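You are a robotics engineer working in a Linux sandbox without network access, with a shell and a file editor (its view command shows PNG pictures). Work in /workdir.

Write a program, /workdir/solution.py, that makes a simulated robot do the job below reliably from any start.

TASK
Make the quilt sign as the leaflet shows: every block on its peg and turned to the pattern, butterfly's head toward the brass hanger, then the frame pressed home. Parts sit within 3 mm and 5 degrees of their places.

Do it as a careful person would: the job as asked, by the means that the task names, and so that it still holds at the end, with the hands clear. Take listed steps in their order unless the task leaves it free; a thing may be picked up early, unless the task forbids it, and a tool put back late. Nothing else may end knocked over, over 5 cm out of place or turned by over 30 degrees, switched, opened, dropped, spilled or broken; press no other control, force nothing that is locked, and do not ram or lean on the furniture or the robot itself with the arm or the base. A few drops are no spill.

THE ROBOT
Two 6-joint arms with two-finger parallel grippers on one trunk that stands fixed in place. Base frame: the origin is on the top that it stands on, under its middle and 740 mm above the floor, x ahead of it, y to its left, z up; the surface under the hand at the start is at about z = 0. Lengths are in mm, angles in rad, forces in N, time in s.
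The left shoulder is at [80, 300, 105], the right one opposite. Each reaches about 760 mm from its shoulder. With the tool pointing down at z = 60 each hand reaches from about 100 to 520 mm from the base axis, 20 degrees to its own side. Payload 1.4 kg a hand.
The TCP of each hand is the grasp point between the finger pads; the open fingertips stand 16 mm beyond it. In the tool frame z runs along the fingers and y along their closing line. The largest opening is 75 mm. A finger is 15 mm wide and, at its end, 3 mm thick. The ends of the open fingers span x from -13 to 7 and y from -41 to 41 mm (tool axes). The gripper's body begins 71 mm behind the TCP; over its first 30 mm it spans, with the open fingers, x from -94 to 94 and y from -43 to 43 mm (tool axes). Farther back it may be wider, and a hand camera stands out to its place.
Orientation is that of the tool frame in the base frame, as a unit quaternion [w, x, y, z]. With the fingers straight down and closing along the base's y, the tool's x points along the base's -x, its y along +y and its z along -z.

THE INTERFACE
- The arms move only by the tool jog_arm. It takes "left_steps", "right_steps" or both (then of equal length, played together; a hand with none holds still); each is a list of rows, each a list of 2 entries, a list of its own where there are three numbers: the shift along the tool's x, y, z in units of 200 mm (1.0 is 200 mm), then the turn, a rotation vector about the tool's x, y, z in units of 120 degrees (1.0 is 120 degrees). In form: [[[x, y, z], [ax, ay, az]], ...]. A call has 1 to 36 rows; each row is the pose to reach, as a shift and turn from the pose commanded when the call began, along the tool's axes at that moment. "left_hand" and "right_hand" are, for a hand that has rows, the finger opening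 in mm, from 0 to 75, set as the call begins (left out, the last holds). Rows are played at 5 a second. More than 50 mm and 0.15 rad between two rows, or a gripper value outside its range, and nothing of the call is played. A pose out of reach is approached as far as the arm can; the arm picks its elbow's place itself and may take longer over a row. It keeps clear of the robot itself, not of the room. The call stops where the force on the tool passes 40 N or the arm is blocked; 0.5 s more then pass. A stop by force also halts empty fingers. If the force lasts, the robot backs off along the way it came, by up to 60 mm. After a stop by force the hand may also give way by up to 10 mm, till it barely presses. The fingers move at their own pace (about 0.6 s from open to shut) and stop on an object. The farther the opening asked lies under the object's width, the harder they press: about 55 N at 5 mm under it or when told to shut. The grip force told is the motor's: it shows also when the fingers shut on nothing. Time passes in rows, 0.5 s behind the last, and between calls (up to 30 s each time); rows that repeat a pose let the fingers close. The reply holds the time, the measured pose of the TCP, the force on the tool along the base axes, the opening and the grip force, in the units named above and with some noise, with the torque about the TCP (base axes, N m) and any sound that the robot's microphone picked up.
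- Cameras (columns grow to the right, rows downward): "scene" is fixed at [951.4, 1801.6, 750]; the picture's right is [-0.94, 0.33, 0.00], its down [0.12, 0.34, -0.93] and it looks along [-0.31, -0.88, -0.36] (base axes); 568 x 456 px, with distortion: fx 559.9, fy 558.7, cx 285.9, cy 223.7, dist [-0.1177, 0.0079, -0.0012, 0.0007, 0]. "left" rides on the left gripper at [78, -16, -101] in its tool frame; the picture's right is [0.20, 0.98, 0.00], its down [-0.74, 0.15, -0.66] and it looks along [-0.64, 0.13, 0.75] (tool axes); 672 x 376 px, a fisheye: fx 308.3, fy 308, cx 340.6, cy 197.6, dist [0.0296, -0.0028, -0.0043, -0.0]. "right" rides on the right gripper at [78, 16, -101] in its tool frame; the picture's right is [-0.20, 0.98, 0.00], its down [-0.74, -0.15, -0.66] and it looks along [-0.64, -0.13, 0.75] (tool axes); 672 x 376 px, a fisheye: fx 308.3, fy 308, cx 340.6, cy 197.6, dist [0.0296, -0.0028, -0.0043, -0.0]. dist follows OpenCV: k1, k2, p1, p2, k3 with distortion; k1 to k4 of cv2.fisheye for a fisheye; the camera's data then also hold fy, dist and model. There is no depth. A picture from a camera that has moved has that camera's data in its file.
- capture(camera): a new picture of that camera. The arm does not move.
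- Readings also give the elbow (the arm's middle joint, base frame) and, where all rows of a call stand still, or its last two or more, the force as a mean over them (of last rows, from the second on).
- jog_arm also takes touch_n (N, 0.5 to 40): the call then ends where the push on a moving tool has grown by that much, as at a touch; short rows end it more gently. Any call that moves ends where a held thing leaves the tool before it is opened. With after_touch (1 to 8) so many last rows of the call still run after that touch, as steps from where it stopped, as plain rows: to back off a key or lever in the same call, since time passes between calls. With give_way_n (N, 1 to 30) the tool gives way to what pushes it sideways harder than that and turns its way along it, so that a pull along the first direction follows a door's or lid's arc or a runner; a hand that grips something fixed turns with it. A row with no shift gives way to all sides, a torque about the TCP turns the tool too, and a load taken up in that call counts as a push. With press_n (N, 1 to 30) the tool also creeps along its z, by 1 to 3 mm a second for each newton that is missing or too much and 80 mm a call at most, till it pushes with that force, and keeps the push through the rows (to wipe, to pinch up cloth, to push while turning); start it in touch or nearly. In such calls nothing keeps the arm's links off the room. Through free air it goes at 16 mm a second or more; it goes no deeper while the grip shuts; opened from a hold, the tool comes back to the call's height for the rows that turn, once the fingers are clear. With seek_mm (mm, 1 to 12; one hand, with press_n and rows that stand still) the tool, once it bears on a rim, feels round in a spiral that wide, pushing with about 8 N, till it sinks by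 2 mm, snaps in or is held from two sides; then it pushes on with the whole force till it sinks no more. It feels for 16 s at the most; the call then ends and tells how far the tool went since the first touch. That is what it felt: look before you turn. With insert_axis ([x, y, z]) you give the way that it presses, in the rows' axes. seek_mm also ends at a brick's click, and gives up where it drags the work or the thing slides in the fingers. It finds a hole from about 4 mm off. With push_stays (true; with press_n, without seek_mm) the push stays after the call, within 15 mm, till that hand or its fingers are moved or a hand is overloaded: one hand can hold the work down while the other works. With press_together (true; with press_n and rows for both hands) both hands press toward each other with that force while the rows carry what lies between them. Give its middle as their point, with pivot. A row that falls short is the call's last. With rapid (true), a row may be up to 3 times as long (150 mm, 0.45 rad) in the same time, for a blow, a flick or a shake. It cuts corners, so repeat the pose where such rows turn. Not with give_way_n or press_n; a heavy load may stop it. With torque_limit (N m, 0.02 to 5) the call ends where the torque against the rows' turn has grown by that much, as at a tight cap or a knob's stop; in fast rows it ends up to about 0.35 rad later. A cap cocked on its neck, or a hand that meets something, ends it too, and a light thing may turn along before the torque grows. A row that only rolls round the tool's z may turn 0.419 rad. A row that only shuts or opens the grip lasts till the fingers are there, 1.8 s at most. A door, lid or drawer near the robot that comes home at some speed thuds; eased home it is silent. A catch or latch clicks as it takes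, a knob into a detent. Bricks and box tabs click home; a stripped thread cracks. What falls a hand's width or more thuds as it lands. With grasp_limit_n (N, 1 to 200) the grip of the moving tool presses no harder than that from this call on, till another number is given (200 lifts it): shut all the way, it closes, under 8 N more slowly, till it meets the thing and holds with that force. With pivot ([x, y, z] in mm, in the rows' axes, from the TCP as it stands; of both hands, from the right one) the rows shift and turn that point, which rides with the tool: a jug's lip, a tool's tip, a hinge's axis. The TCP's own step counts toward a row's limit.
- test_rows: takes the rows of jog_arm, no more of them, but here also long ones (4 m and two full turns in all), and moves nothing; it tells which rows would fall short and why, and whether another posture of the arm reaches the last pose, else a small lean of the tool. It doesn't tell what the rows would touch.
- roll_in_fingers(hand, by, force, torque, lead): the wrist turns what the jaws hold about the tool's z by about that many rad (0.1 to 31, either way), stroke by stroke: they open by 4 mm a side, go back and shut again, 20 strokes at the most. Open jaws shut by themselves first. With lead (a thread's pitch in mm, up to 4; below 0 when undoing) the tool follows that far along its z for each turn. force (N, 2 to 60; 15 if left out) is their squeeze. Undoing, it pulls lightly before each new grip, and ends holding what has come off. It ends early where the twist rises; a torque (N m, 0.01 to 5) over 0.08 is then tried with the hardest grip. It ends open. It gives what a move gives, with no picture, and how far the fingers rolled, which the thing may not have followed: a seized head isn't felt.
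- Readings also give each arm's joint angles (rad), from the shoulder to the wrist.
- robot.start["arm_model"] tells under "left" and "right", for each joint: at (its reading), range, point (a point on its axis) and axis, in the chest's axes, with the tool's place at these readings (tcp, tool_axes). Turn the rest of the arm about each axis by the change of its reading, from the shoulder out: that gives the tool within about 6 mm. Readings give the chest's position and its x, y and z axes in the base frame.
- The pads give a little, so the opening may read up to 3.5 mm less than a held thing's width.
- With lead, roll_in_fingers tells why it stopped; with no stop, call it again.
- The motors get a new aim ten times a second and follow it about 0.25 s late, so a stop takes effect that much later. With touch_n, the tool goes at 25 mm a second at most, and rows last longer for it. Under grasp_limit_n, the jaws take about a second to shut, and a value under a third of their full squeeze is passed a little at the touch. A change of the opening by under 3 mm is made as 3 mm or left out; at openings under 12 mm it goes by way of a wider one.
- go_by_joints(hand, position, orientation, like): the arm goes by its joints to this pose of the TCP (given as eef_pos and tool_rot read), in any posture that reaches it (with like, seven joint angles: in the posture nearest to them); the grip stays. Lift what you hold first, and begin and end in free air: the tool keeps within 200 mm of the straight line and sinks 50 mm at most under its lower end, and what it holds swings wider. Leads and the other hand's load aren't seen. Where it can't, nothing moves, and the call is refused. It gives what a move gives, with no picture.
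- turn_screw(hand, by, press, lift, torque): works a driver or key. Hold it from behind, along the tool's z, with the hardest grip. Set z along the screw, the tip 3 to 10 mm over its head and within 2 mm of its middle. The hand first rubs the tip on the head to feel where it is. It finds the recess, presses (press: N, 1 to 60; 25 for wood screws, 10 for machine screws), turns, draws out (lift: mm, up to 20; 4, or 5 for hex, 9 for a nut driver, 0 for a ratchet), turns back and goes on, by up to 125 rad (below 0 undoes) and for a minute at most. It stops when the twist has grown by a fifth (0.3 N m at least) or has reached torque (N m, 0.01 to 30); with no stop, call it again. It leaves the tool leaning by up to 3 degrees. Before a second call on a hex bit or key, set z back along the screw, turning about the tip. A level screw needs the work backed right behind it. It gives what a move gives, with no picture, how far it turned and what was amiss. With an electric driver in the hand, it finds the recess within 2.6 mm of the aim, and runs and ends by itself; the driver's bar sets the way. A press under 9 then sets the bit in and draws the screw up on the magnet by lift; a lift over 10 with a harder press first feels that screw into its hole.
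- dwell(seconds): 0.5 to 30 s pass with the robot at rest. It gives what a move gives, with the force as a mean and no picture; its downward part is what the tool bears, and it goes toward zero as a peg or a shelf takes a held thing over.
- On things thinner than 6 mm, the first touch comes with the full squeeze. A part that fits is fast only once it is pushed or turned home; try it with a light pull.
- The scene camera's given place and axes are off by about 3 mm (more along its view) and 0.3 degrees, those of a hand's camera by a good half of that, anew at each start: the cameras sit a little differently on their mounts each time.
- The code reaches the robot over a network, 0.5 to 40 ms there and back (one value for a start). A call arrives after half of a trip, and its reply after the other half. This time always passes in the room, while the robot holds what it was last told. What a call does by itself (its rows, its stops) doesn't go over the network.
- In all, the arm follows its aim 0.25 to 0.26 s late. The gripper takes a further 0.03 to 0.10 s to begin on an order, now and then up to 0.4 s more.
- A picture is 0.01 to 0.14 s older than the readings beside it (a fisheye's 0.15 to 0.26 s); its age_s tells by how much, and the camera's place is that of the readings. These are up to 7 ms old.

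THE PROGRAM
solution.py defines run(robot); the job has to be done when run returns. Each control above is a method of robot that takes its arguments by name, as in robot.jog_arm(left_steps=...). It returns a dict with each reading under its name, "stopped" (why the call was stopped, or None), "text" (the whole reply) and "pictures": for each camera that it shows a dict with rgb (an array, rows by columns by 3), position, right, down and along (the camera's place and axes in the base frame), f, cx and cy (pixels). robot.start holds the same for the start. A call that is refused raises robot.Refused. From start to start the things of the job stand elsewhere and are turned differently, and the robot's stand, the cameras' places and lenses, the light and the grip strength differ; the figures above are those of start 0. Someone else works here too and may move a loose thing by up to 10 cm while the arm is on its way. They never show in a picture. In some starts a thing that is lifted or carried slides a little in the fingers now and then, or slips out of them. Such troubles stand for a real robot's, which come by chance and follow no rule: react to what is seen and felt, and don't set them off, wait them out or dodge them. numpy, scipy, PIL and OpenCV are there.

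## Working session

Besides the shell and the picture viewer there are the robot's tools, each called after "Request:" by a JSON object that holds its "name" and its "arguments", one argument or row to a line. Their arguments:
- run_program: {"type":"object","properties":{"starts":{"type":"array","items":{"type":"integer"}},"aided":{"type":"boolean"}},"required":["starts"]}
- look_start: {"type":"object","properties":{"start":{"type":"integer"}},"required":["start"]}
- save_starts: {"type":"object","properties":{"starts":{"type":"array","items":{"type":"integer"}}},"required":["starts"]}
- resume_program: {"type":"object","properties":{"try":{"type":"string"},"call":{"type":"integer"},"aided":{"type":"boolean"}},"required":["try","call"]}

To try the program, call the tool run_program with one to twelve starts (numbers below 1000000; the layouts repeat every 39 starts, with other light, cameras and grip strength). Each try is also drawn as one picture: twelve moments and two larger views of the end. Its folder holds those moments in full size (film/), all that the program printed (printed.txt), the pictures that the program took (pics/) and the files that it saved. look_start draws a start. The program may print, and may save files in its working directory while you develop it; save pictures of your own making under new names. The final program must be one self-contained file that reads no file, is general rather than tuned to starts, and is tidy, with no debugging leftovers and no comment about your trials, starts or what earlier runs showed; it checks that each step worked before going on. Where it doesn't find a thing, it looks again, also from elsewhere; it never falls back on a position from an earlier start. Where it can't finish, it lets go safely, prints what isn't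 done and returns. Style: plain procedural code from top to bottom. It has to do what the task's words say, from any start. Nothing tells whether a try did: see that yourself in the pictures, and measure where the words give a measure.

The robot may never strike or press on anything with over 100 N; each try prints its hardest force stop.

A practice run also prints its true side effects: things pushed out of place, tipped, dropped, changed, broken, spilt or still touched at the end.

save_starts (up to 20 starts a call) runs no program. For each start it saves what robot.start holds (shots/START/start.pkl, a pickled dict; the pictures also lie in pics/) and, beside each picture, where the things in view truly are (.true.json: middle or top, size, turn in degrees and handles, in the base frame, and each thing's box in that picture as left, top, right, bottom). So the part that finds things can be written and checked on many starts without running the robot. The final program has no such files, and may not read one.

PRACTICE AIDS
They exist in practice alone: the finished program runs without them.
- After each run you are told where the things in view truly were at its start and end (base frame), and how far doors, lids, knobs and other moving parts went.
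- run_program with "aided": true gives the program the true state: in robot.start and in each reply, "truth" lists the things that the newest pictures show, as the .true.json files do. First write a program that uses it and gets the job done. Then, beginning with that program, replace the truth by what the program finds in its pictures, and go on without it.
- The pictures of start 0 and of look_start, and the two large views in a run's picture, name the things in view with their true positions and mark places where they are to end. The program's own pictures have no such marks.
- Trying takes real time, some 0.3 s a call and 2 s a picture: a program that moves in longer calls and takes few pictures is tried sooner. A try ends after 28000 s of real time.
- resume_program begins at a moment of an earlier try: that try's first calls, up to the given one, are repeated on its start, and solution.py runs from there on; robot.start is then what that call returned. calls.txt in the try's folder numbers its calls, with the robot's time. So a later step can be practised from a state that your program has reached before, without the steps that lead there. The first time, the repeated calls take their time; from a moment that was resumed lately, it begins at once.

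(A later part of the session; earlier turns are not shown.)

View /workdir/runs/033_start140/film.png

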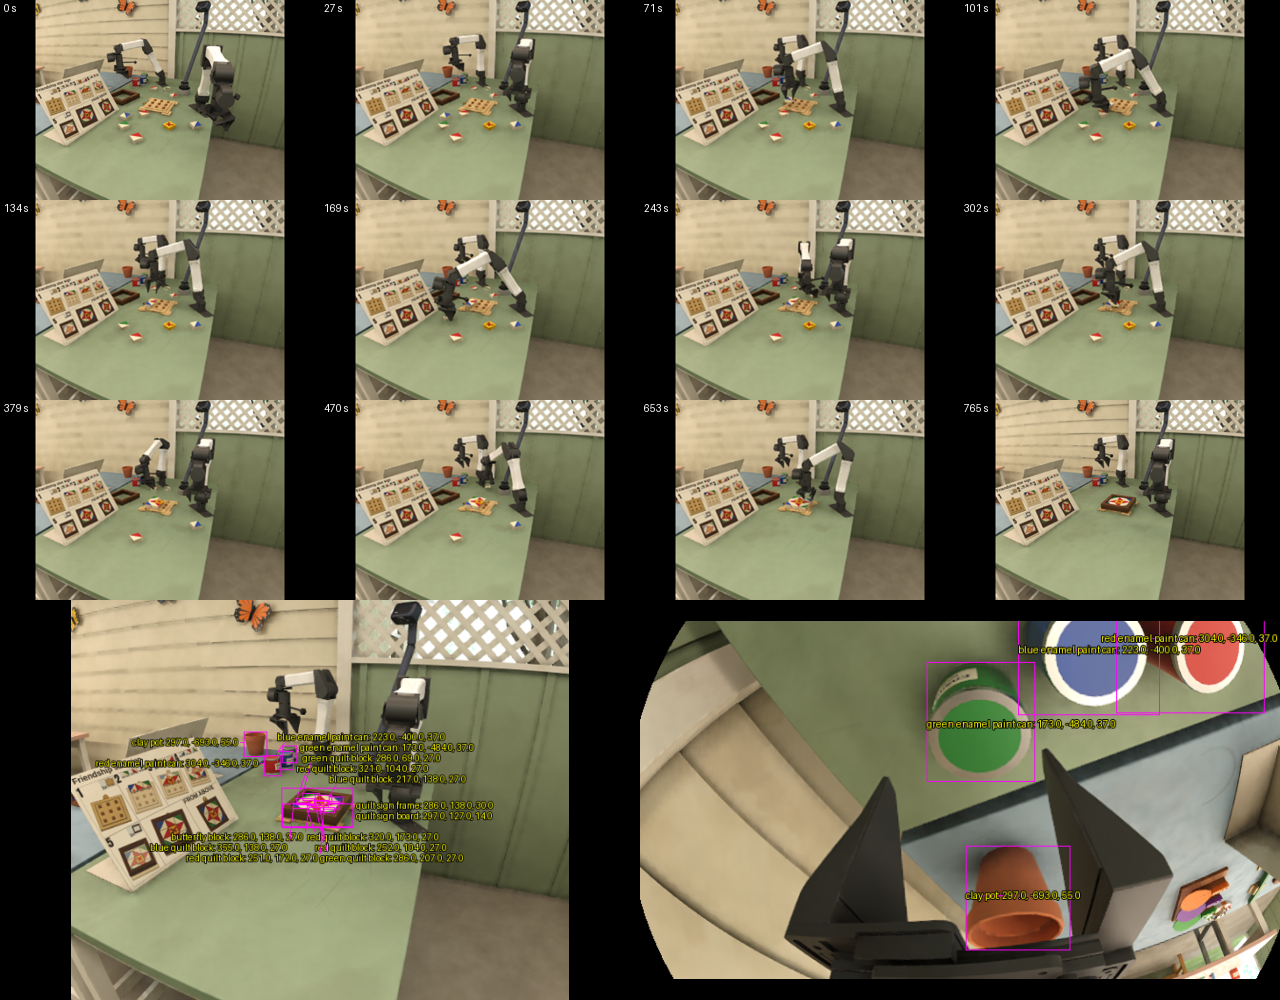

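```bash
cd /workdir && sed -n 420,900p solution.py
```

```text
    for yaw in yaws:
        c, s = np.cos(yaw), np.sin(yaw)
        weights = shape(c * x + s * y, c * y - s * x).astype(np.float32)
        scores = cv2.matchTemplate(image.astype(np.float32), weights / abs(weights).sum(), cv2.TM_CCORR)
        row, column = np.unravel_index(scores.argmax(), scores.shape)
        if scores[row, column] > best[0]:
            shift = (np.array([column, row]) - (len(scores) - 1) / 2) * cell
            best = (scores[row, column], flat(centre[0] + shift[0], centre[1] + shift[1], 0, yaw))
    return best


def triangle_shape(x, y):
    depth = np.minimum(BLOCK_HALF - np.maximum(x, y), (x + y) / np.sqrt(2))
    return np.where(depth > 0, 1.0, -1.0 * ((depth > -7) & (np.hypot(x, y) < 40)))


def wings(x, y):
    upper = np.hypot((0.74 * (abs(x) - 12) + 0.67 * (y - 8)) / 11.5, (0.74 * (y - 8) - 0.67 * (abs(x) - 12)) / 6.5)
    return (upper < 1) | (np.hypot((abs(x) - 9) / 6.3, (y + 10) / 7.3) < 1) | ((abs(x) < 2) & (abs(y + 1) < 10))


def butterfly_shape(x, y):
    square = np.maximum(abs(x), abs(y))
    return np.where(square < BLOCK_HALF, 1.0 - 2.0 * wings(x, y), -0.3 * (square < BLOCK_HALF + 6))


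def paint_on_top(view, T, contrast, keep):
    """The colour contrast at points on the part keep(x, y) of a block's top, as far as it is in sight."""
    x, y = (a.ravel() for a in np.meshgrid(*[np.arange(-21, 22, 2.0)] * 2))
    pixels = project(view, apply(T, np.c_[x, y, np.full(len(x), BLOCK_TOP)][keep(x, y)]))
    return (np.log(sample(view["image"], pixels) + 8) @ contrast)[sample(view["clear"], pixels) > 0.5]


def face_score(view, T, kind):
    """From 0 to about 1: how well the top of a block at this pose shows the kind's pattern, turned that way."""
    if kind == "butterfly":
        parts = (lambda x, y: wings(x, y) & ~(wings(x, -y) & wings(y, x) & wings(y, -x)),
                 lambda x, y: ~wings(x, y) & (wings(x, -y) | wings(y, x) | wings(y, -x)))
    else:
        parts = (lambda x, y: x + y > 5, lambda x, y: x + y < -5)
    painted, plain = (paint_on_top(view, T, CONTRAST["red" if kind == "butterfly" else kind], part) for part in parts)
    if min(len(painted), len(plain)) < 20 or painted.mean() - plain.mean() < 0.08:
        return 0.0
    middle = (painted.mean() + plain.mean()) / 2
    return ((painted > middle).mean() - (plain > middle).mean()) / (0.6 if kind == "butterfly" else 1)


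def table_around(view, T):
    """The share of bare table in a ring around a block."""
    angles = np.arange(0, 2 * np.pi, 0.1)
    ring = np.c_[np.cos(angles), np.sin(angles), 0 * angles]
    ring *= (BLOCK_HALF + 7) / abs(ring).max(1)[:, None]
    values = layer_at(view, "table", apply(T, ring), [box(T, BLOCK_HALF, BLOCK_TOP)])
    return values.mean() if len(values) > 5 else 0.0


def layer_at(view, layer, points, boxes=()):
    """A layer's values at those of the points, in the camera's frame, that are in sight."""
    points = unhidden(points, np.zeros(3), boxes)
    pixels = project(view, points) if len(points) else np.full((1, 2), -1.0)
    return sample(view[layer], pixels)[sample(view["clear"], pixels) > 0.5]


def fit_thing(view, kind, guess, prior, reaches=(4, 2.5, 1.2, 0.7), boxes=()):
    """A fit of the frame, of a block by its pattern or of a block's mere body, and whether it is to be trusted."""
    if kind == "frame":
        fit = fit_model(view, frame_edges, guess, prior, reaches, boxes)
        fit["good"] = fit["share"] > 0.6 and fit["count"] >= 45
    elif kind == "body":
        fit = fit_model(view, body_edges, guess, prior, reaches, boxes)
        fit["good"] = fit["share"] > 0.72 and fit["count"] >= 20
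    else:
        fit = fit_model(view, lambda eye: block_edges(kind, eye), guess, prior, reaches, boxes)
        fit["face"] = face_score(view, fit["pose"], kind)
        fit["good"] = fit["share"] > 0.7 and fit["count"] >= 26 and fit["face"] > 0.7
    fit.update(kind=kind, range=np.linalg.norm(fit["pose"][:3, 3]))
    return fit


def merit(fit):
    return fit["good"] + fit["share"] + fit["count"] / 300


def block_guesses(view, camera, kind, base_z):
    """Rough poses of the blocks of this kind that lie face up at about this height."""
    guesses = []
    mask = (view[kind] * view["clear"] * view["light"] > 60).astype(np.uint8)
    if kind == "butterfly":
        mask = cv2.morphologyEx(mask, cv2.MORPH_CLOSE, np.ones((5, 5), np.uint8))
    _, _, stats, middles = cv2.connectedComponentsWithStats(mask)
    for area, middle in zip(stats[1:, 4], middles[1:]):
        ray = camera[:3, :3] @ rays(view, middle)
        if area < 30 or ray[2] > -0.3:
            continue
        distance = (base_z + BLOCK_TOP - camera[2, 3]) / ray[2]
        centre = camera[:3, 3] + distance * ray
        size = area * (distance / view["f"]) ** 2 / -ray[2]
        if 350 < size < (6000 if kind == "butterfly" else 2600) and distance < 750:
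            layer, clear = top_view(view, camera, [kind], centre, 70, 2, base_z + BLOCK_TOP)
            shape = butterfly_shape if kind == "butterfly" else triangle_shape
            score, T = best_match((2 * layer[..., 0] - 1) * clear, shape, 42, centre, 2, np.arange(0, 360, 5) * DEG)
            guesses += [flat(0, 0, base_z) @ T] if score > 0.35 else []
    return guesses


def find_blocks(view, camera):
    """The blocks that lie face up on the table, each as a fit with its pose in the camera's frame."""
    found = []
    for kind in ("butterfly", "red", "green", "blue"):
        for T in block_guesses(view, camera, kind, 0):
            fit = fit_thing(view, kind, inverse(camera) @ T, spread(10, 8, 3, 10))
            new = all(np.linalg.norm((fit["pose"] - other["pose"])[:3, 3]) > 35 for other in found)
            if new and fit["good"] and fit["count"] > fit["range"] / 15:
                found.append(fit)
    return found


def peg_shape(x, y):
    on_peg = np.maximum(abs(wrap(x, PITCH)), abs(wrap(y, PITCH))) < PEG_HALF + 1
    square = np.maximum(abs(x), abs(y))
    return np.where(on_peg & (square < FIELD_HALF), 1.0, -0.13 * (square < BOARD_HALF))


def hanger_scores(view, T):
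    """For each quarter turn of a board, how much brass shows where its hanger would then be."""
    x, y = (a.ravel() for a in np.meshgrid(np.arange(-14, 15, 2.0), BOARD_HALF + np.arange(6, 34, 2.0)))
    places = [apply(T @ flat(0, 0, 0, k * QUARTER), np.c_[x, y, np.full(len(x), 3.0)]) for k in range(4)]
    return np.array([(sample(view["brass"], project(view, p)) * sample(view["clear"], project(view, p))).mean()
                     for p in places])


def find_board(view, camera, prior):
    """The bare board as a fit, in any of its four turns, or None."""
    centre = camera[:2, 3] + 200 * camera[:2, 2]
    image = upright_view(view, camera, "peg", centre, 480, 4, FIELD_TOP + 3, PEG_SHOULDER)
    score, T = best_match(image, peg_shape, 132, centre, 4, np.arange(0, 90, 4) * DEG)
    if score < 0.1:
        return None
    fit = fit_model(view, lambda eye: board_edges({}, eye), inverse(camera) @ T, prior, (8, 6, 4, 2.5, 1.2, 0.7))
    return fit if fit["share"] > 0.6 and fit["count"] >= 80 else None


def frame_shape(x, y):
    square = np.maximum(abs(x), abs(y))
    ring = (square < FRAME_HALF + 2) & (square > FRAME_INNER - 2)
    return np.where(ring, 1.0, -0.4 * ((square < FRAME_INNER - 8) | (abs(square - FRAME_HALF - 14) < 6)))


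def frame_guesses(view, camera, base_z):
    """Rough poses, close together, of the frame if it lies at about this height."""
    centre = camera[:2, 3] + 250 * camera[:2, 2]
    image = upright_view(view, camera, "frame", centre, 520, 4, base_z + (20 if base_z else 2), base_z + FRAME_TOP - 2)
    score, T = best_match(image, frame_shape, 176, centre, 4, np.arange(0, 90, 4) * DEG)
    return [T @ flat(x, y, base_z) for x, y in ((0, 0), (14, 0), (-14, 0), (0, 14), (0, -14)) if score > 0.12]


def find_frame(view, camera):
    """The frame on the table as a fit, in any of its four turns, or None."""
    fits = [fit_thing(view, "frame", inverse(camera) @ T, spread(30, 0.5, 0.2, 10), (10, 7, 4, 2.5, 1.2))
            for T in frame_guesses(view, camera, 0)]
    return max((f for f in fits if f["share"] > 0.78 and f["count"] >= 70), key=merit, default=None)


def fit_on_peg(view, kind, seat, boxes):
    """The fit of a block that sits home on a peg. As it has no play there, a match counts for more."""
    fit = fit_thing(view, kind, seat, spread(0.25, 0.15, 0.15, 0.5), (1.6, 1.1, 0.7), boxes)
    return dict(fit, share=fit["share"] + 0.15, good=fit["share"] > 0.65 and fit["count"] >= 26 and fit["face"] > 0.7)


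def fit_askew(view, kind, guess, boxes):
    """Fits of a thing that may lie on something and lean any way."""
    top, lean = (flat(0, 0, FRAME_TOP), 9 * DEG) if kind == "frame" else (flat(0, 0, BLOCK_TOP), 22 * DEG)
    leans = [np.eye(3)] + [turn(axis, angle) for axis in (0, 1) for angle in (lean, -lean)]
    return [fit_thing(view, kind, guess @ top @ pose(R, np.zeros(3)) @ inverse(top), spread(12, 15, 15, 10),
                      (9, 6, 4, 2.5, 1.2, 0.7), boxes) for R in leans]


def patches(view, camera, near, z, half):
    """The poses of the two patches of a block's colours at this height that are most like a face of this half width."""
    beyond = lambda x, y: np.maximum(abs(x) - BLOCK_HALF, abs(y) - half)
    shape = lambda x, y: np.where(beyond(x, y) < 0, 1.0, -0.4 * (beyond(x, y) < 6))
    layer, clear = top_view(view, camera, ["body"], near, 222, 3, z)
    image, found = layer[..., 0] * clear, []
    for _ in range(2):
        score, T = best_match(image, shape, 45, near, 3, np.arange(0, 180, 6) * DEG)
        found += [T] if score > 0.25 else []
        cv2.circle(image, np.round((T[:2, 3] - near + 222) / 3).astype(int).tolist(), 12, 0, -1)
    return found


def fit_toppled(view, camera, near, boxes):
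    """Fits of a block's body that stands on edge, lies on its face or leans. Level ones count for more."""
    fits = []
    for half, height, angle, axes in ((BLOCK_TOP / 2, 2 * BLOCK_HALF, QUARTER, (0,)),
                                      (BLOCK_HALF, BLOCK_TOP, np.pi, (0, 1))):
        leans = [(0, 0)] + [(axis, lean * DEG) for axis in axes for lean in (-28, 28)]
        for z in (0, FIELD_TOP, PEG_TOP, SIGN_TOP):
            for T in patches(view, camera, near, z + height, half):
                for axis, lean in leans:
                    R = turn(axis, lean) @ turn(0, angle)
                    guess = inverse(camera) @ T @ pose(R, [0, 0, z + height / 2]) @ flat(0, 0, -BLOCK_TOP / 2)
                    prior = spread(10, 10, 12, 12) if lean else turned(spread(8, 2, 1.5, 12), R)
                    fit = fit_thing(view, "body", guess, prior, (9, 6, 4, 2.5, 1.2, 0.7), boxes)
                    core = box(fit["pose"] @ flat(0, 0, 3), BLOCK_HALF - 5, BLOCK_TOP - 6)
                    coloured = layer_at(view, "body", corners(*core, 0), boxes)
                    if fit["count"] >= 32 and coloured.sum() > 0.3 * max(len(coloured), 10):
                        fits.append(dict(fit, share=fit["share"] - (0.13 if lean else 0.03)))
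    return fits


def painted_side_up(view, fit, kind):
    """Turns the fit of a block's body over where its paint says so. It is trusted only with a broad side in sight."""
    over = pose(turn(0, np.pi), [0, 0, BLOCK_TOP])
    T = max([fit["pose"], fit["pose"] @ over], key=lambda T: inverse(T)[2, 3])
    painted = max(face_score(view, T @ flat(0, 0, 0, k * QUARTER), kind) for k in range(4)) > 0.7
    broad_side_shows = inverse(T)[2, 3] - BLOCK_TOP > 0.12 * fit["range"]
    return dict(fit, pose=T if painted else T @ over, good=fit["good"] and broad_side_shows)

# ---------------------------------------------------------------- the arms

DOWN = np.diag([-1.0, 1.0, -1.0])
JOINT_LOW = np.array([-2.58, -1.53, 0.04, -1.535, 0.04, -2.058])
JOINT_HIGH = np.array([3.01, 2.05, 3.05, 1.535, 3.10, 2.058])
HOME_JOINTS = np.array([0.0, 0.44, 1.31, 1.41, QUARTER, 0.0])
UPPER_ARM, FOREARM, ELBOW_STRAIGHT = 264.0, np.hypot(245, 60), np.arctan2(60, 245)
FOLD = np.array([0, -1, 2, -1, 0, 0])
SHOULDER_GIVE = np.array([0, 0.008, 0, 0, 0, 0])
JOINT_LAG = np.array([8, 14, 13, 13, 13, 11]) / 1000
JOINT_SAG = np.array([0, 1.5, 3.5, -1.5, 0, 0]) / 1000
DITHER = np.outer([1, 1, -0.8, -0.8, 0.6, 0.6, -0.45, -0.45, 0.3, 0.3, -0.15, -0.15, 0, 0],
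                  [0.015, 0.02, -0.02, 0.025, 0.025, 0.025])

# The room that the robot keeps between its parts: balls round the left hand (tool frame), and rods
# (two ends and a radius) round its upper arm's foot plate, the middle pole, the pole's foot and the other arm.
HAND_BALLS = np.array([[79, -19, -122, 32], [-11, 47, -59, 35], [-11, -47, -59, 35], [-68, 41, -77, 45],
                       [-68, -41, -77, 45], [-2, 36, -2, 25], [-2, -36, -2, 25], [-82, 0, -185, 32]])
BODY_RODS = (([60, 225, 37], [60, 375, 37], 29), ([7, 0, 90], [-164, 0, 495], 10), ([0, 0, -10], [0, 0, 31], 39),
             ([60, -300, 0], [60, -300, 300], 72))
UPPER_ARM_RADIUS = 33

# The calibration: for each arm six joint offsets, a shift and a lean of its foot; then the board's x, y, yaw.
ARM_TERMS = {"left": slice(0, 11), "right": slice(11, 22)}
BOARD_TERMS = slice(22, 25)
ARM_GUESS = np.r_[np.zeros(10), -0.8 * DEG]
ARM_DOUBT = np.r_[np.array([0.6, 0.5, 0.7, 2.5, 2.5, 2.5]) * DEG, 1.2, 1.2, 1.5, 0.3 * DEG, 0.45 * DEG]


def foot(hand):
    return np.array([60.0, 300.0 * SIDE[hand], 104.9])


def forward(hand, q):
    """The tool's pose for the six joint angles."""
    s, q = SIDE[hand], np.moveaxis(np.asarray(q, float), -1, 0)
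    return (pose(turn(2, -s * q[0]), foot(hand)) @ pose(turn(1, q[1]), [20, 0, 0])
            @ pose(turn(1, q[2] - QUARTER), [0, 0, UPPER_ARM]) @ pose(turn(1, q[3] - QUARTER), [245, 0, 60])
            @ pose(turn(0, s * (q[4] - QUARTER)) @ turn(2, s * q[5]) @ DOWN, [0, 0, -74]) @ flat(44, 0, 166.25))


def backward(hand, T):
    """The six joint angles for a pose of the tool, NaN where it is out of reach."""
    s, R = SIDE[hand], T[..., :3, :3]
    x, y, z = np.moveaxis(T[..., :3, 3] - R @ [44, 0, 166.25] - foot(hand), -1, 0)
    azimuth = np.arctan2(y, x)
    M = turn(2, -azimuth) @ R @ DOWN
    pitch = np.arctan2(M[..., 0, 2], M[..., 2, 2])
    out, up = np.hypot(x, y) - 20 + 74 * np.sin(pitch), z + 74 * np.cos(pitch)
    span = np.hypot(out, up)
    with np.errstate(invalid="ignore"):
        shoulder = np.arctan2(out, up) - np.arccos((UPPER_ARM ** 2 + span ** 2 - FOREARM ** 2) / (2 * UPPER_ARM * span))
        elbow = ELBOW_STRAIGHT + np.arccos((span ** 2 - UPPER_ARM ** 2 - FOREARM ** 2) / (2 * UPPER_ARM * FOREARM))
    return np.stack([-s * azimuth, shoulder, elbow, pitch + np.pi - shoulder - elbow,
                     QUARTER - s * np.arcsin(M[..., 1, 2]), s * np.arctan2(M[..., 1, 0], M[..., 1, 1])], -1)


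def joint_margin(q):
    """How far, in rad, the nearest joint is from its stop or the elbow from being stretched."""
    margins = np.minimum(q - JOINT_LOW, JOINT_HIGH - q).min(-1)
    return np.nan_to_num(np.minimum(margins, (q[..., 2] - 0.45) / 2), nan=-1.0)


def body_room(hand, q):
    """How far, in mm, the hand is from meeting the robot's own body at these joint angles."""
    mirror = np.array([1, SIDE[hand], 1])
    T = forward(hand, q)
    balls = T[..., None, :3, 3] + (HAND_BALLS[:, :3] * mirror) @ np.swapaxes(T[..., :3, :3], -1, -2)
    upper = pose(turn(2, -SIDE[hand] * q[..., 0]), foot(hand)) @ pose(turn(1, q[..., 1]), [20, 0, 0])
    rods = [(a * mirror, b * mirror, radius) for a, b, radius in BODY_RODS]
    shoulder = upper[..., None, :3, 3]
    rods.append((shoulder, shoulder + UPPER_ARM * upper[..., None, :3, 2], UPPER_ARM_RADIUS))
    room = np.inf
    for a, b, radius in rods:
        share = np.clip(((balls - a) * (b - a)).sum(-1) / ((b - a) ** 2).sum(-1), 0, 1)
        room = np.minimum(room, np.linalg.norm(balls - a - share[..., None] * (b - a), axis=-1) - radius)
    return np.nan_to_num((room - HAND_BALLS[:, 3]).min(-1))


def arm_error(hand, terms):
    """The shift with which the joints' offsets leave the tool in place at home, and that shift with the arm's lean."""
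    home = forward(hand, HOME_JOINTS)[:3, 3]
    shift = terms[6:9] + home - forward(hand, HOME_JOINTS + terms[:6])[:3, 3]
    return shift, flat(*home) @ from_step(np.r_[0, 0, 0, terms[9:11], 0]) @ flat(*(shift - home))


def stretch(hand, q, shift):
    """Half the elbow's bend, and by what share of its length the shift stretches the arm."""
    bend = (q[..., 2] - ELBOW_STRAIGHT) / 2
    along = (turn(2, -SIDE[hand] * q[..., 0]) @ turn(1, q[..., 1] + bend))[..., 2]
    return bend, along @ shift / (UPPER_ARM + FOREARM)


def true_tool(hand, q, calibration):
    """Where the tool truly is at these readings. Near full stretch the elbow can't follow all of the shift."""
    terms = calibration[ARM_TERMS[hand]]
    shift, error = arm_error(hand, terms)
    q = q + terms[:6] + SHOULDER_GIVE * np.sin(q)
    bend, share = stretch(hand, q, shift)
    return error @ forward(hand, q + FOLD * (np.hypot(bend, share / np.maximum(bend, 0.1)) - bend)[..., None])


def joints_for(job, hand, T):
    """The readings at which the tool is truly at these poses, NaN where there are none."""
    terms = job["calibration"][ARM_TERMS[hand]]
    shift, error = arm_error(hand, terms)
    q = backward(hand, inverse(error) @ T)
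    bend, share = stretch(hand, q, shift)
    with np.errstate(invalid="ignore"):
        q = q + FOLD * (np.sqrt((bend ** 2 + np.sqrt(bend ** 4 - 4 * share ** 2)) / 2) - bend)[..., None] - terms[:6]
    return q - SHOULDER_GIVE * np.sin(q)


def reach_margin(job, hand, T):
    """The joints' margin at these poses, as they are read and as they truly stand, or less near the robot's body."""
    q = joints_for(job, hand, T)
    return np.min([joint_margin(q), joint_margin(backward(hand, T)), (body_room(hand, q) - 6) / 250], 0)


def joints_now(job, hand):
    return np.delete(job["reading"][hand + "_joint angles"], 2)


def tool_now(job, hand):
    return true_tool(hand, joints_now(job, hand), job["calibration"])


def gap_now(job, hand):
    return float(job["reading"][hand + "_finger_gap"])


def force_now(job, hand):
    return np.array(job["reading"][hand + "_ft_force"])


def tips_miss(job, hand, T):
    """How far the fingertips are from where this pose of the tool has them: across, and up or down."""
    miss = apply(tool_now(job, hand), TIP) - apply(T, TIP)
    return np.array([np.hypot(*miss[:2]), abs(miss[2])])


def tool_pose(x, y, z, heading, tilt=0.0):
    """The tool with its fingertips at this place, its front toward the heading, tipped forward by tilt."""
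    R = turn(2, heading) @ turn(1, -np.asarray(tilt)) @ DOWN
    return pose(R, np.stack(np.broadcast_arrays(x, y, z), -1)) @ flat(*-TIP)


def board_pose(calibration):
    x, y, yaw = calibration[BOARD_TERMS]
    return flat(x, y, 0, yaw)


def calibrate(job, hand, q, fit):
    """Kalman update of the calibration from a fit of the board or of a thing that lies flat on the table."""
    def mismatch(calibration):
        seen = true_tool(hand, q, calibration) @ job["mount"][hand] @ fit["pose"]
        return to_step(inverse(board_pose(calibration) if fit["kind"] == "board" else levelled(seen)) @ seen)[told]

    if fit["kind"] == "board":
        told, slack = np.arange(6), spread(0.7, 0.5, 0.12, 0.12)
    else:
        told, slack = np.arange(2, 5), spread(1, 0.5 + 2e-5 * fit["range"] ** 2, 1.0, 1.0)
    noise = (4 * inverse(fit["info"] + 1e-6 * np.eye(6)) + inverse(slack))[np.ix_(told, told)]
    before, doubt = job["calibration"], job["doubt"]
    estimate = before
    for _ in range(2):
        error = mismatch(estimate)
        H = np.array([mismatch(estimate + 1e-5 * nudge) - error for nudge in np.eye(len(before))]).T / 1e-5
        error, total = error + H @ (before - estimate), H @ doubt @ H.T + noise
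        gain = doubt @ H.T @ inverse(total)
        estimate = before - gain @ error
    if error @ inverse(total) @ error < 12 * len(told):
        job["calibration"], job["doubt"] = estimate, doubt - gain @ total @ gain.T
        return True
    return False


def follow(job, hand, joints, gap=None):
    """Plays rows of joint angles. Tells whether they ran to their end."""
    joints = np.clip(joints, JOINT_LOW, JOINT_HIGH)
    for first in range(0, len(joints), 36):
        part = joints[first:first + 36]
        steps = [to_step(T) for T in inverse(forward(hand, job["command"][hand])) @ forward(hand, part)]
        orders = {hand + "_steps": [[(s[:3] / 200).tolist(), (s[3:] / (120 * DEG)).tolist()] for s in steps]}
        if gap is not None:
            orders[hand + "_hand"] = float(gap)
        try:
            job["reading"] = job["robot"].jog_arm(**orders)
        except job["robot"].Refused:
            return False
        job["snapped"] |= "snap" in job["reading"]["text"]
        job["command"][hand] = joints_now(job, hand) if job["reading"]["stopped"] else part[-1]
        if job["reading"]["stopped"]:
            return False
    return True


def come_to_rest(job, hand):
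    """Waits until the arm has stopped swinging, so that a picture agrees with the readings."""
    for _ in range(5):
        before = joints_now(job, hand)
        job["reading"] = job["robot"].dwell(seconds=0.5)
        if abs(joints_now(job, hand) - before).max() < 0.005:
            return


def in_rows(hand, joints, mm, rad):
    """Rows along a way of joint angles, at most so far apart, and closer where the elbow has to swing."""
    joints = np.asarray(joints)
    fine = np.vstack([np.linspace(a, b, 20, endpoint=False) for a, b in zip(joints, joints[1:])] + [joints[-1:]])
    T = forward(hand, fine)
    turns = Rotation.from_matrix(T[:-1, :3, :3].transpose(0, 2, 1) @ T[1:, :3, :3]).magnitude()
    shifts = np.linalg.norm(np.diff(T[:, :3, 3], axis=0), axis=1)
    length = np.r_[0, np.cumsum(np.max([shifts / mm, turns / rad, abs(np.diff(fine[:, 2])) / rad], 0) + 1e-9)]
    marks = np.linspace(0, length[-1], int(np.ceil(length[-1])) + 1)[1:]
    return np.stack([np.interp(marks, length, angles) for angles in fine.T], -1)

# ---------------------------------------------------------------- what is known of the table

CELL, MAP_CORNER, MAP_SHAPE = 5.0, np.array([-300.0, -900.0]), (260, 360)
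MAP_PLACES = MAP_CORNER + CELL * np.moveaxis(np.indices(MAP_SHAPE), 0, -1)
FRAME_SEAT = flat(0, 0, RIM_TOP)
LEVELS, LOW_THINGS, UNSEEN = (0, 20, 45, 65, 85, 110, 140, 180, 230), 45, 300


def thing_boxes(kind, T):
    if kind != "frame":
        return [box(T, BLOCK_HALF, BLOCK_TOP)]
    half = [(FRAME_HALF - FRAME_INNER) / 2, FRAME_HALF]
    return [box(T @ flat(0, 0, 0, k * QUARTER) @ flat(FRAME_WALL, 0, 0), half, FRAME_TOP) for k in range(4)]


def sign_boxes(job):
    """The board with its cleats and hanger, its pegs, and the parts that are on it."""
    B = board_pose(job["calibration"])
    boxes = [box(B, BOARD_HALF + 18, RIM_TOP + 2), box(B @ flat(0, BOARD_HALF + 18, 0), 18, 5),
             box(B, PITCH + PEG_HALF, PEG_TOP)]
    boxes += [box(B @ T, BLOCK_HALF, BLOCK_TOP) for T in job["placed"].values()]
    boxes += thing_boxes("frame", B @ FRAME_SEAT) if job["frame_on"] else []
    return boxes if job["board_found"] else []


def fill_hull(image, points, value):
    cv2.fillConvexPoly(image, cv2.convexHull(np.round(points).astype(np.int32)), float(value))


def held_pose(job):
    """Where the held thing is in its hand's camera frame."""
    return inverse(job["held"]["grip"] @ job["mount"][job["held"]["hand"]])


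def camera_of(job, view):
    return true_tool(view["hand"], view["joints"], job["calibration"]) @ job["mount"][view["hand"]]


def board_seen(job, view):
    """The board's pose as this view shows it, else as it is known."""
    return board_pose(job["calibration"]) if view["board"] is None else camera_of(job, view) @ view["board"]


def take_view(job, hand):
    """Takes a picture, finds the board and the loose blocks in it, and calibrates the arm by them."""
    picture = job["robot"].capture(camera=hand)["pictures"][hand]
```

```bash
cd /workdir && cat > dev/measure33.py <<'EOF'
import numpy as np
# start: board (x,y,yaw), blocks (kind,x,y,z,yaw), frame
D={
108:((321,0,-90),"b256,-49,27,-180 r256,0,27,-90 g256,49,27,90 r353,1,27,90 y305,0,27,-91 r305,-49,27,0 g354,-48,27,-89 r304,49,27,180 b353,49,27,1",(305,0,30,0)),
115:((321,-150,-90),"b353,-102,27,0 r256,-150,27,-90 g255,-102,27,90 r305,-199,27,1 y305,-150,27,-89 r304,-102,27,180 g353,-199,27,-90 r353,-151,27,90 b256,-200,27,180",(305,-150,30,0)),
116:((297,198,-135),"b355,209,27,-45 r252,244,27,-134 g286,139,27,-135 r320,174,27,45 y286,208,27,-135 r252,174,27,-45 g286,278,27,45 r320,243,27,135 b217,209,27,135",(286,209,30,45)),
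122:((321,-100,-90),"b354,-52,27,0 r256,-100,27,-90 g256,-51,27,90 r305,-51,27,180 y305,-100,27,-90 r353,-100,27,90 g353,-149,27,-90 r305,-149,27,0 b256,-149,27,-180",(305,-100,30,0)),
126:((321,-100,-90),"b256,-150,27,180 r305,-150,27,1 g256,-51,27,90 r354,-100,27,90 y305,-100,27,-89 r304,-51,27,-180 g353,-149,27,-91 r256,-100,27,-90 b354,-51,27,0",(305,-100,30,0)),
127:((321,200,-90),"b256,151,27,180 r256,201,27,-90 g354,152,27,-89 r305,249,27,-180 y305,201,27,-90 r305,152,27,0 g256,250,27,90 r354,201,27,90 b353,249,27,0",(305,200,30,0)),
128:((321,-100,-90),"b354,-51,27,0 r256,-99,27,-90 g256,-51,27,90 r305,-51,27,180 y305,-100,27,-90 r354,-100,27,89 g354,-149,27,-91 r305,-148,27,0 b256,-149,27,-180",(305,-100,30,180)),
132:((321,-100,-90),"b257,-149,27,-180 r354,-100,27,90 g256,-51,27,90 r305,-51,27,-180 y305,-99,27,-89 r306,-149,27,0 g354,-148,27,-90 r256,-99,27,-90 b354,-51,27,0",(305,-100,30,0)),
139:((321,-100,-90),"b256,-149,27,-179 r305,-51,27,-180 g256,-51,27,90 r354,-100,27,90 y305,-100,27,-90 r305,-149,27,1 g354,-148,27,-89 r256,-100,27,-90 b353,-51,27,0",(305,-100,30,-180)),
140:((297,127,-135),"b217,138,27,135 r321,104,27,45 g286,69,27,-134 r320,173,27,135 y286,138,27,-135 r252,104,27,-45 g286,207,27,45 r251,172,27,-135 b355,138,27,-45",(286,138,30,-45)),
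141:((297,197,-135),"b217,209,27,135 r252,174,27,-45 g286,140,27,-135 r320,174,27,45 y286,208,27,-135 r321,242,27,135 g286,277,27,45 r252,243,27,-135 b355,209,27,-45",(286,208,30,-45)),
142:((298,127,-135),"b217,137,27,135 r321,104,27,45 g286,69,27,-135 r252,103,27,-45 y286,138,27,-135 r320,173,27,135 g286,207,27,45 r252,173,27,-134 b355,138,27,-45",(286,138,30,135)),
}
P={(-1,1):("b",1),(0,1):("r",2),(1,1):("g",0),(-1,0):("r",3),(0,0):("y",0),(1,0):("r",1),(-1,-1):("g",2),(0,-1):("r",0),(1,-1):("b",3)}
w=lambda a,p=360:(a+p/2)%p-p/2
for s,(B,bl,F) in D.items():
    a=np.radians(B[2]);R=np.array([[np.cos(a),-np.sin(a)],[np.sin(a),np.cos(a)]]);c=np.array(B[:2])+R@[0,-16]
    seen=set();dm=am=0
    for t in bl.split():
        x,y,z,yaw=map(float,t[1:].split(','));l=R.T@(np.array([x,y])-c);sl=tuple(np.round(l/49).astype(int))
        assert P[sl][0]==t[0],(s,t);seen.add(sl)
        dm=max(dm,np.linalg.norm(np.r_[l-49*np.array(sl),z-27]));am=max(am,abs(w(yaw-B[2]-90*P[sl][1])))
    print(s,len(seen),'blocks worst %.1f mm %.0f deg'%(dm,am),'frame %.1f mm %.0f deg'%(np.linalg.norm(np.r_[np.array(F[:2])-c,F[2]-30]),abs(w(F[3]-B[2],90))))
EOF
python3 dev/measure33.py; ls runs/033_start140/pics | head -5; ls runs/033_start140/pics | wc -l; ls runs/033_start140/film
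```

```text
108 9 blocks worst 1.4 mm 1 deg frame 0.0 mm 0 deg
115 9 blocks worst 1.4 mm 1 deg frame 0.0 mm 0 deg
116 9 blocks worst 1.4 mm 1 deg frame 0.4 mm 0 deg
122 9 blocks worst 1.0 mm 0 deg frame 0.0 mm 0 deg
126 9 blocks worst 1.0 mm 1 deg frame 0.0 mm 0 deg
127 9 blocks worst 1.0 mm 1 deg frame 0.0 mm 0 deg
128 9 blocks worst 1.0 mm 1 deg frame 0.0 mm 0 deg
132 9 blocks worst 1.0 mm 1 deg frame 0.0 mm 0 deg
139 9 blocks worst 1.0 mm 1 deg frame 0.0 mm 0 deg
140 9 blocks worst 1.0 mm 1 deg frame 0.4 mm 0 deg
141 9 blocks worst 1.2 mm 0 deg frame 0.4 mm 0 deg
142 9 blocks worst 1.4 mm 1 deg frame 0.8 mm 0 deg
000_left.json
000_left.png
000_right.json
000_right.png
000_scene.json
210
00_0s.png
01_27s.png
02_71s.png
03_101s.png
04_134s.png
05_169s.png
06_243s.png
07_302s.png
08_379s.png
09_470s.png
10_653s.png
11_765s.png
```

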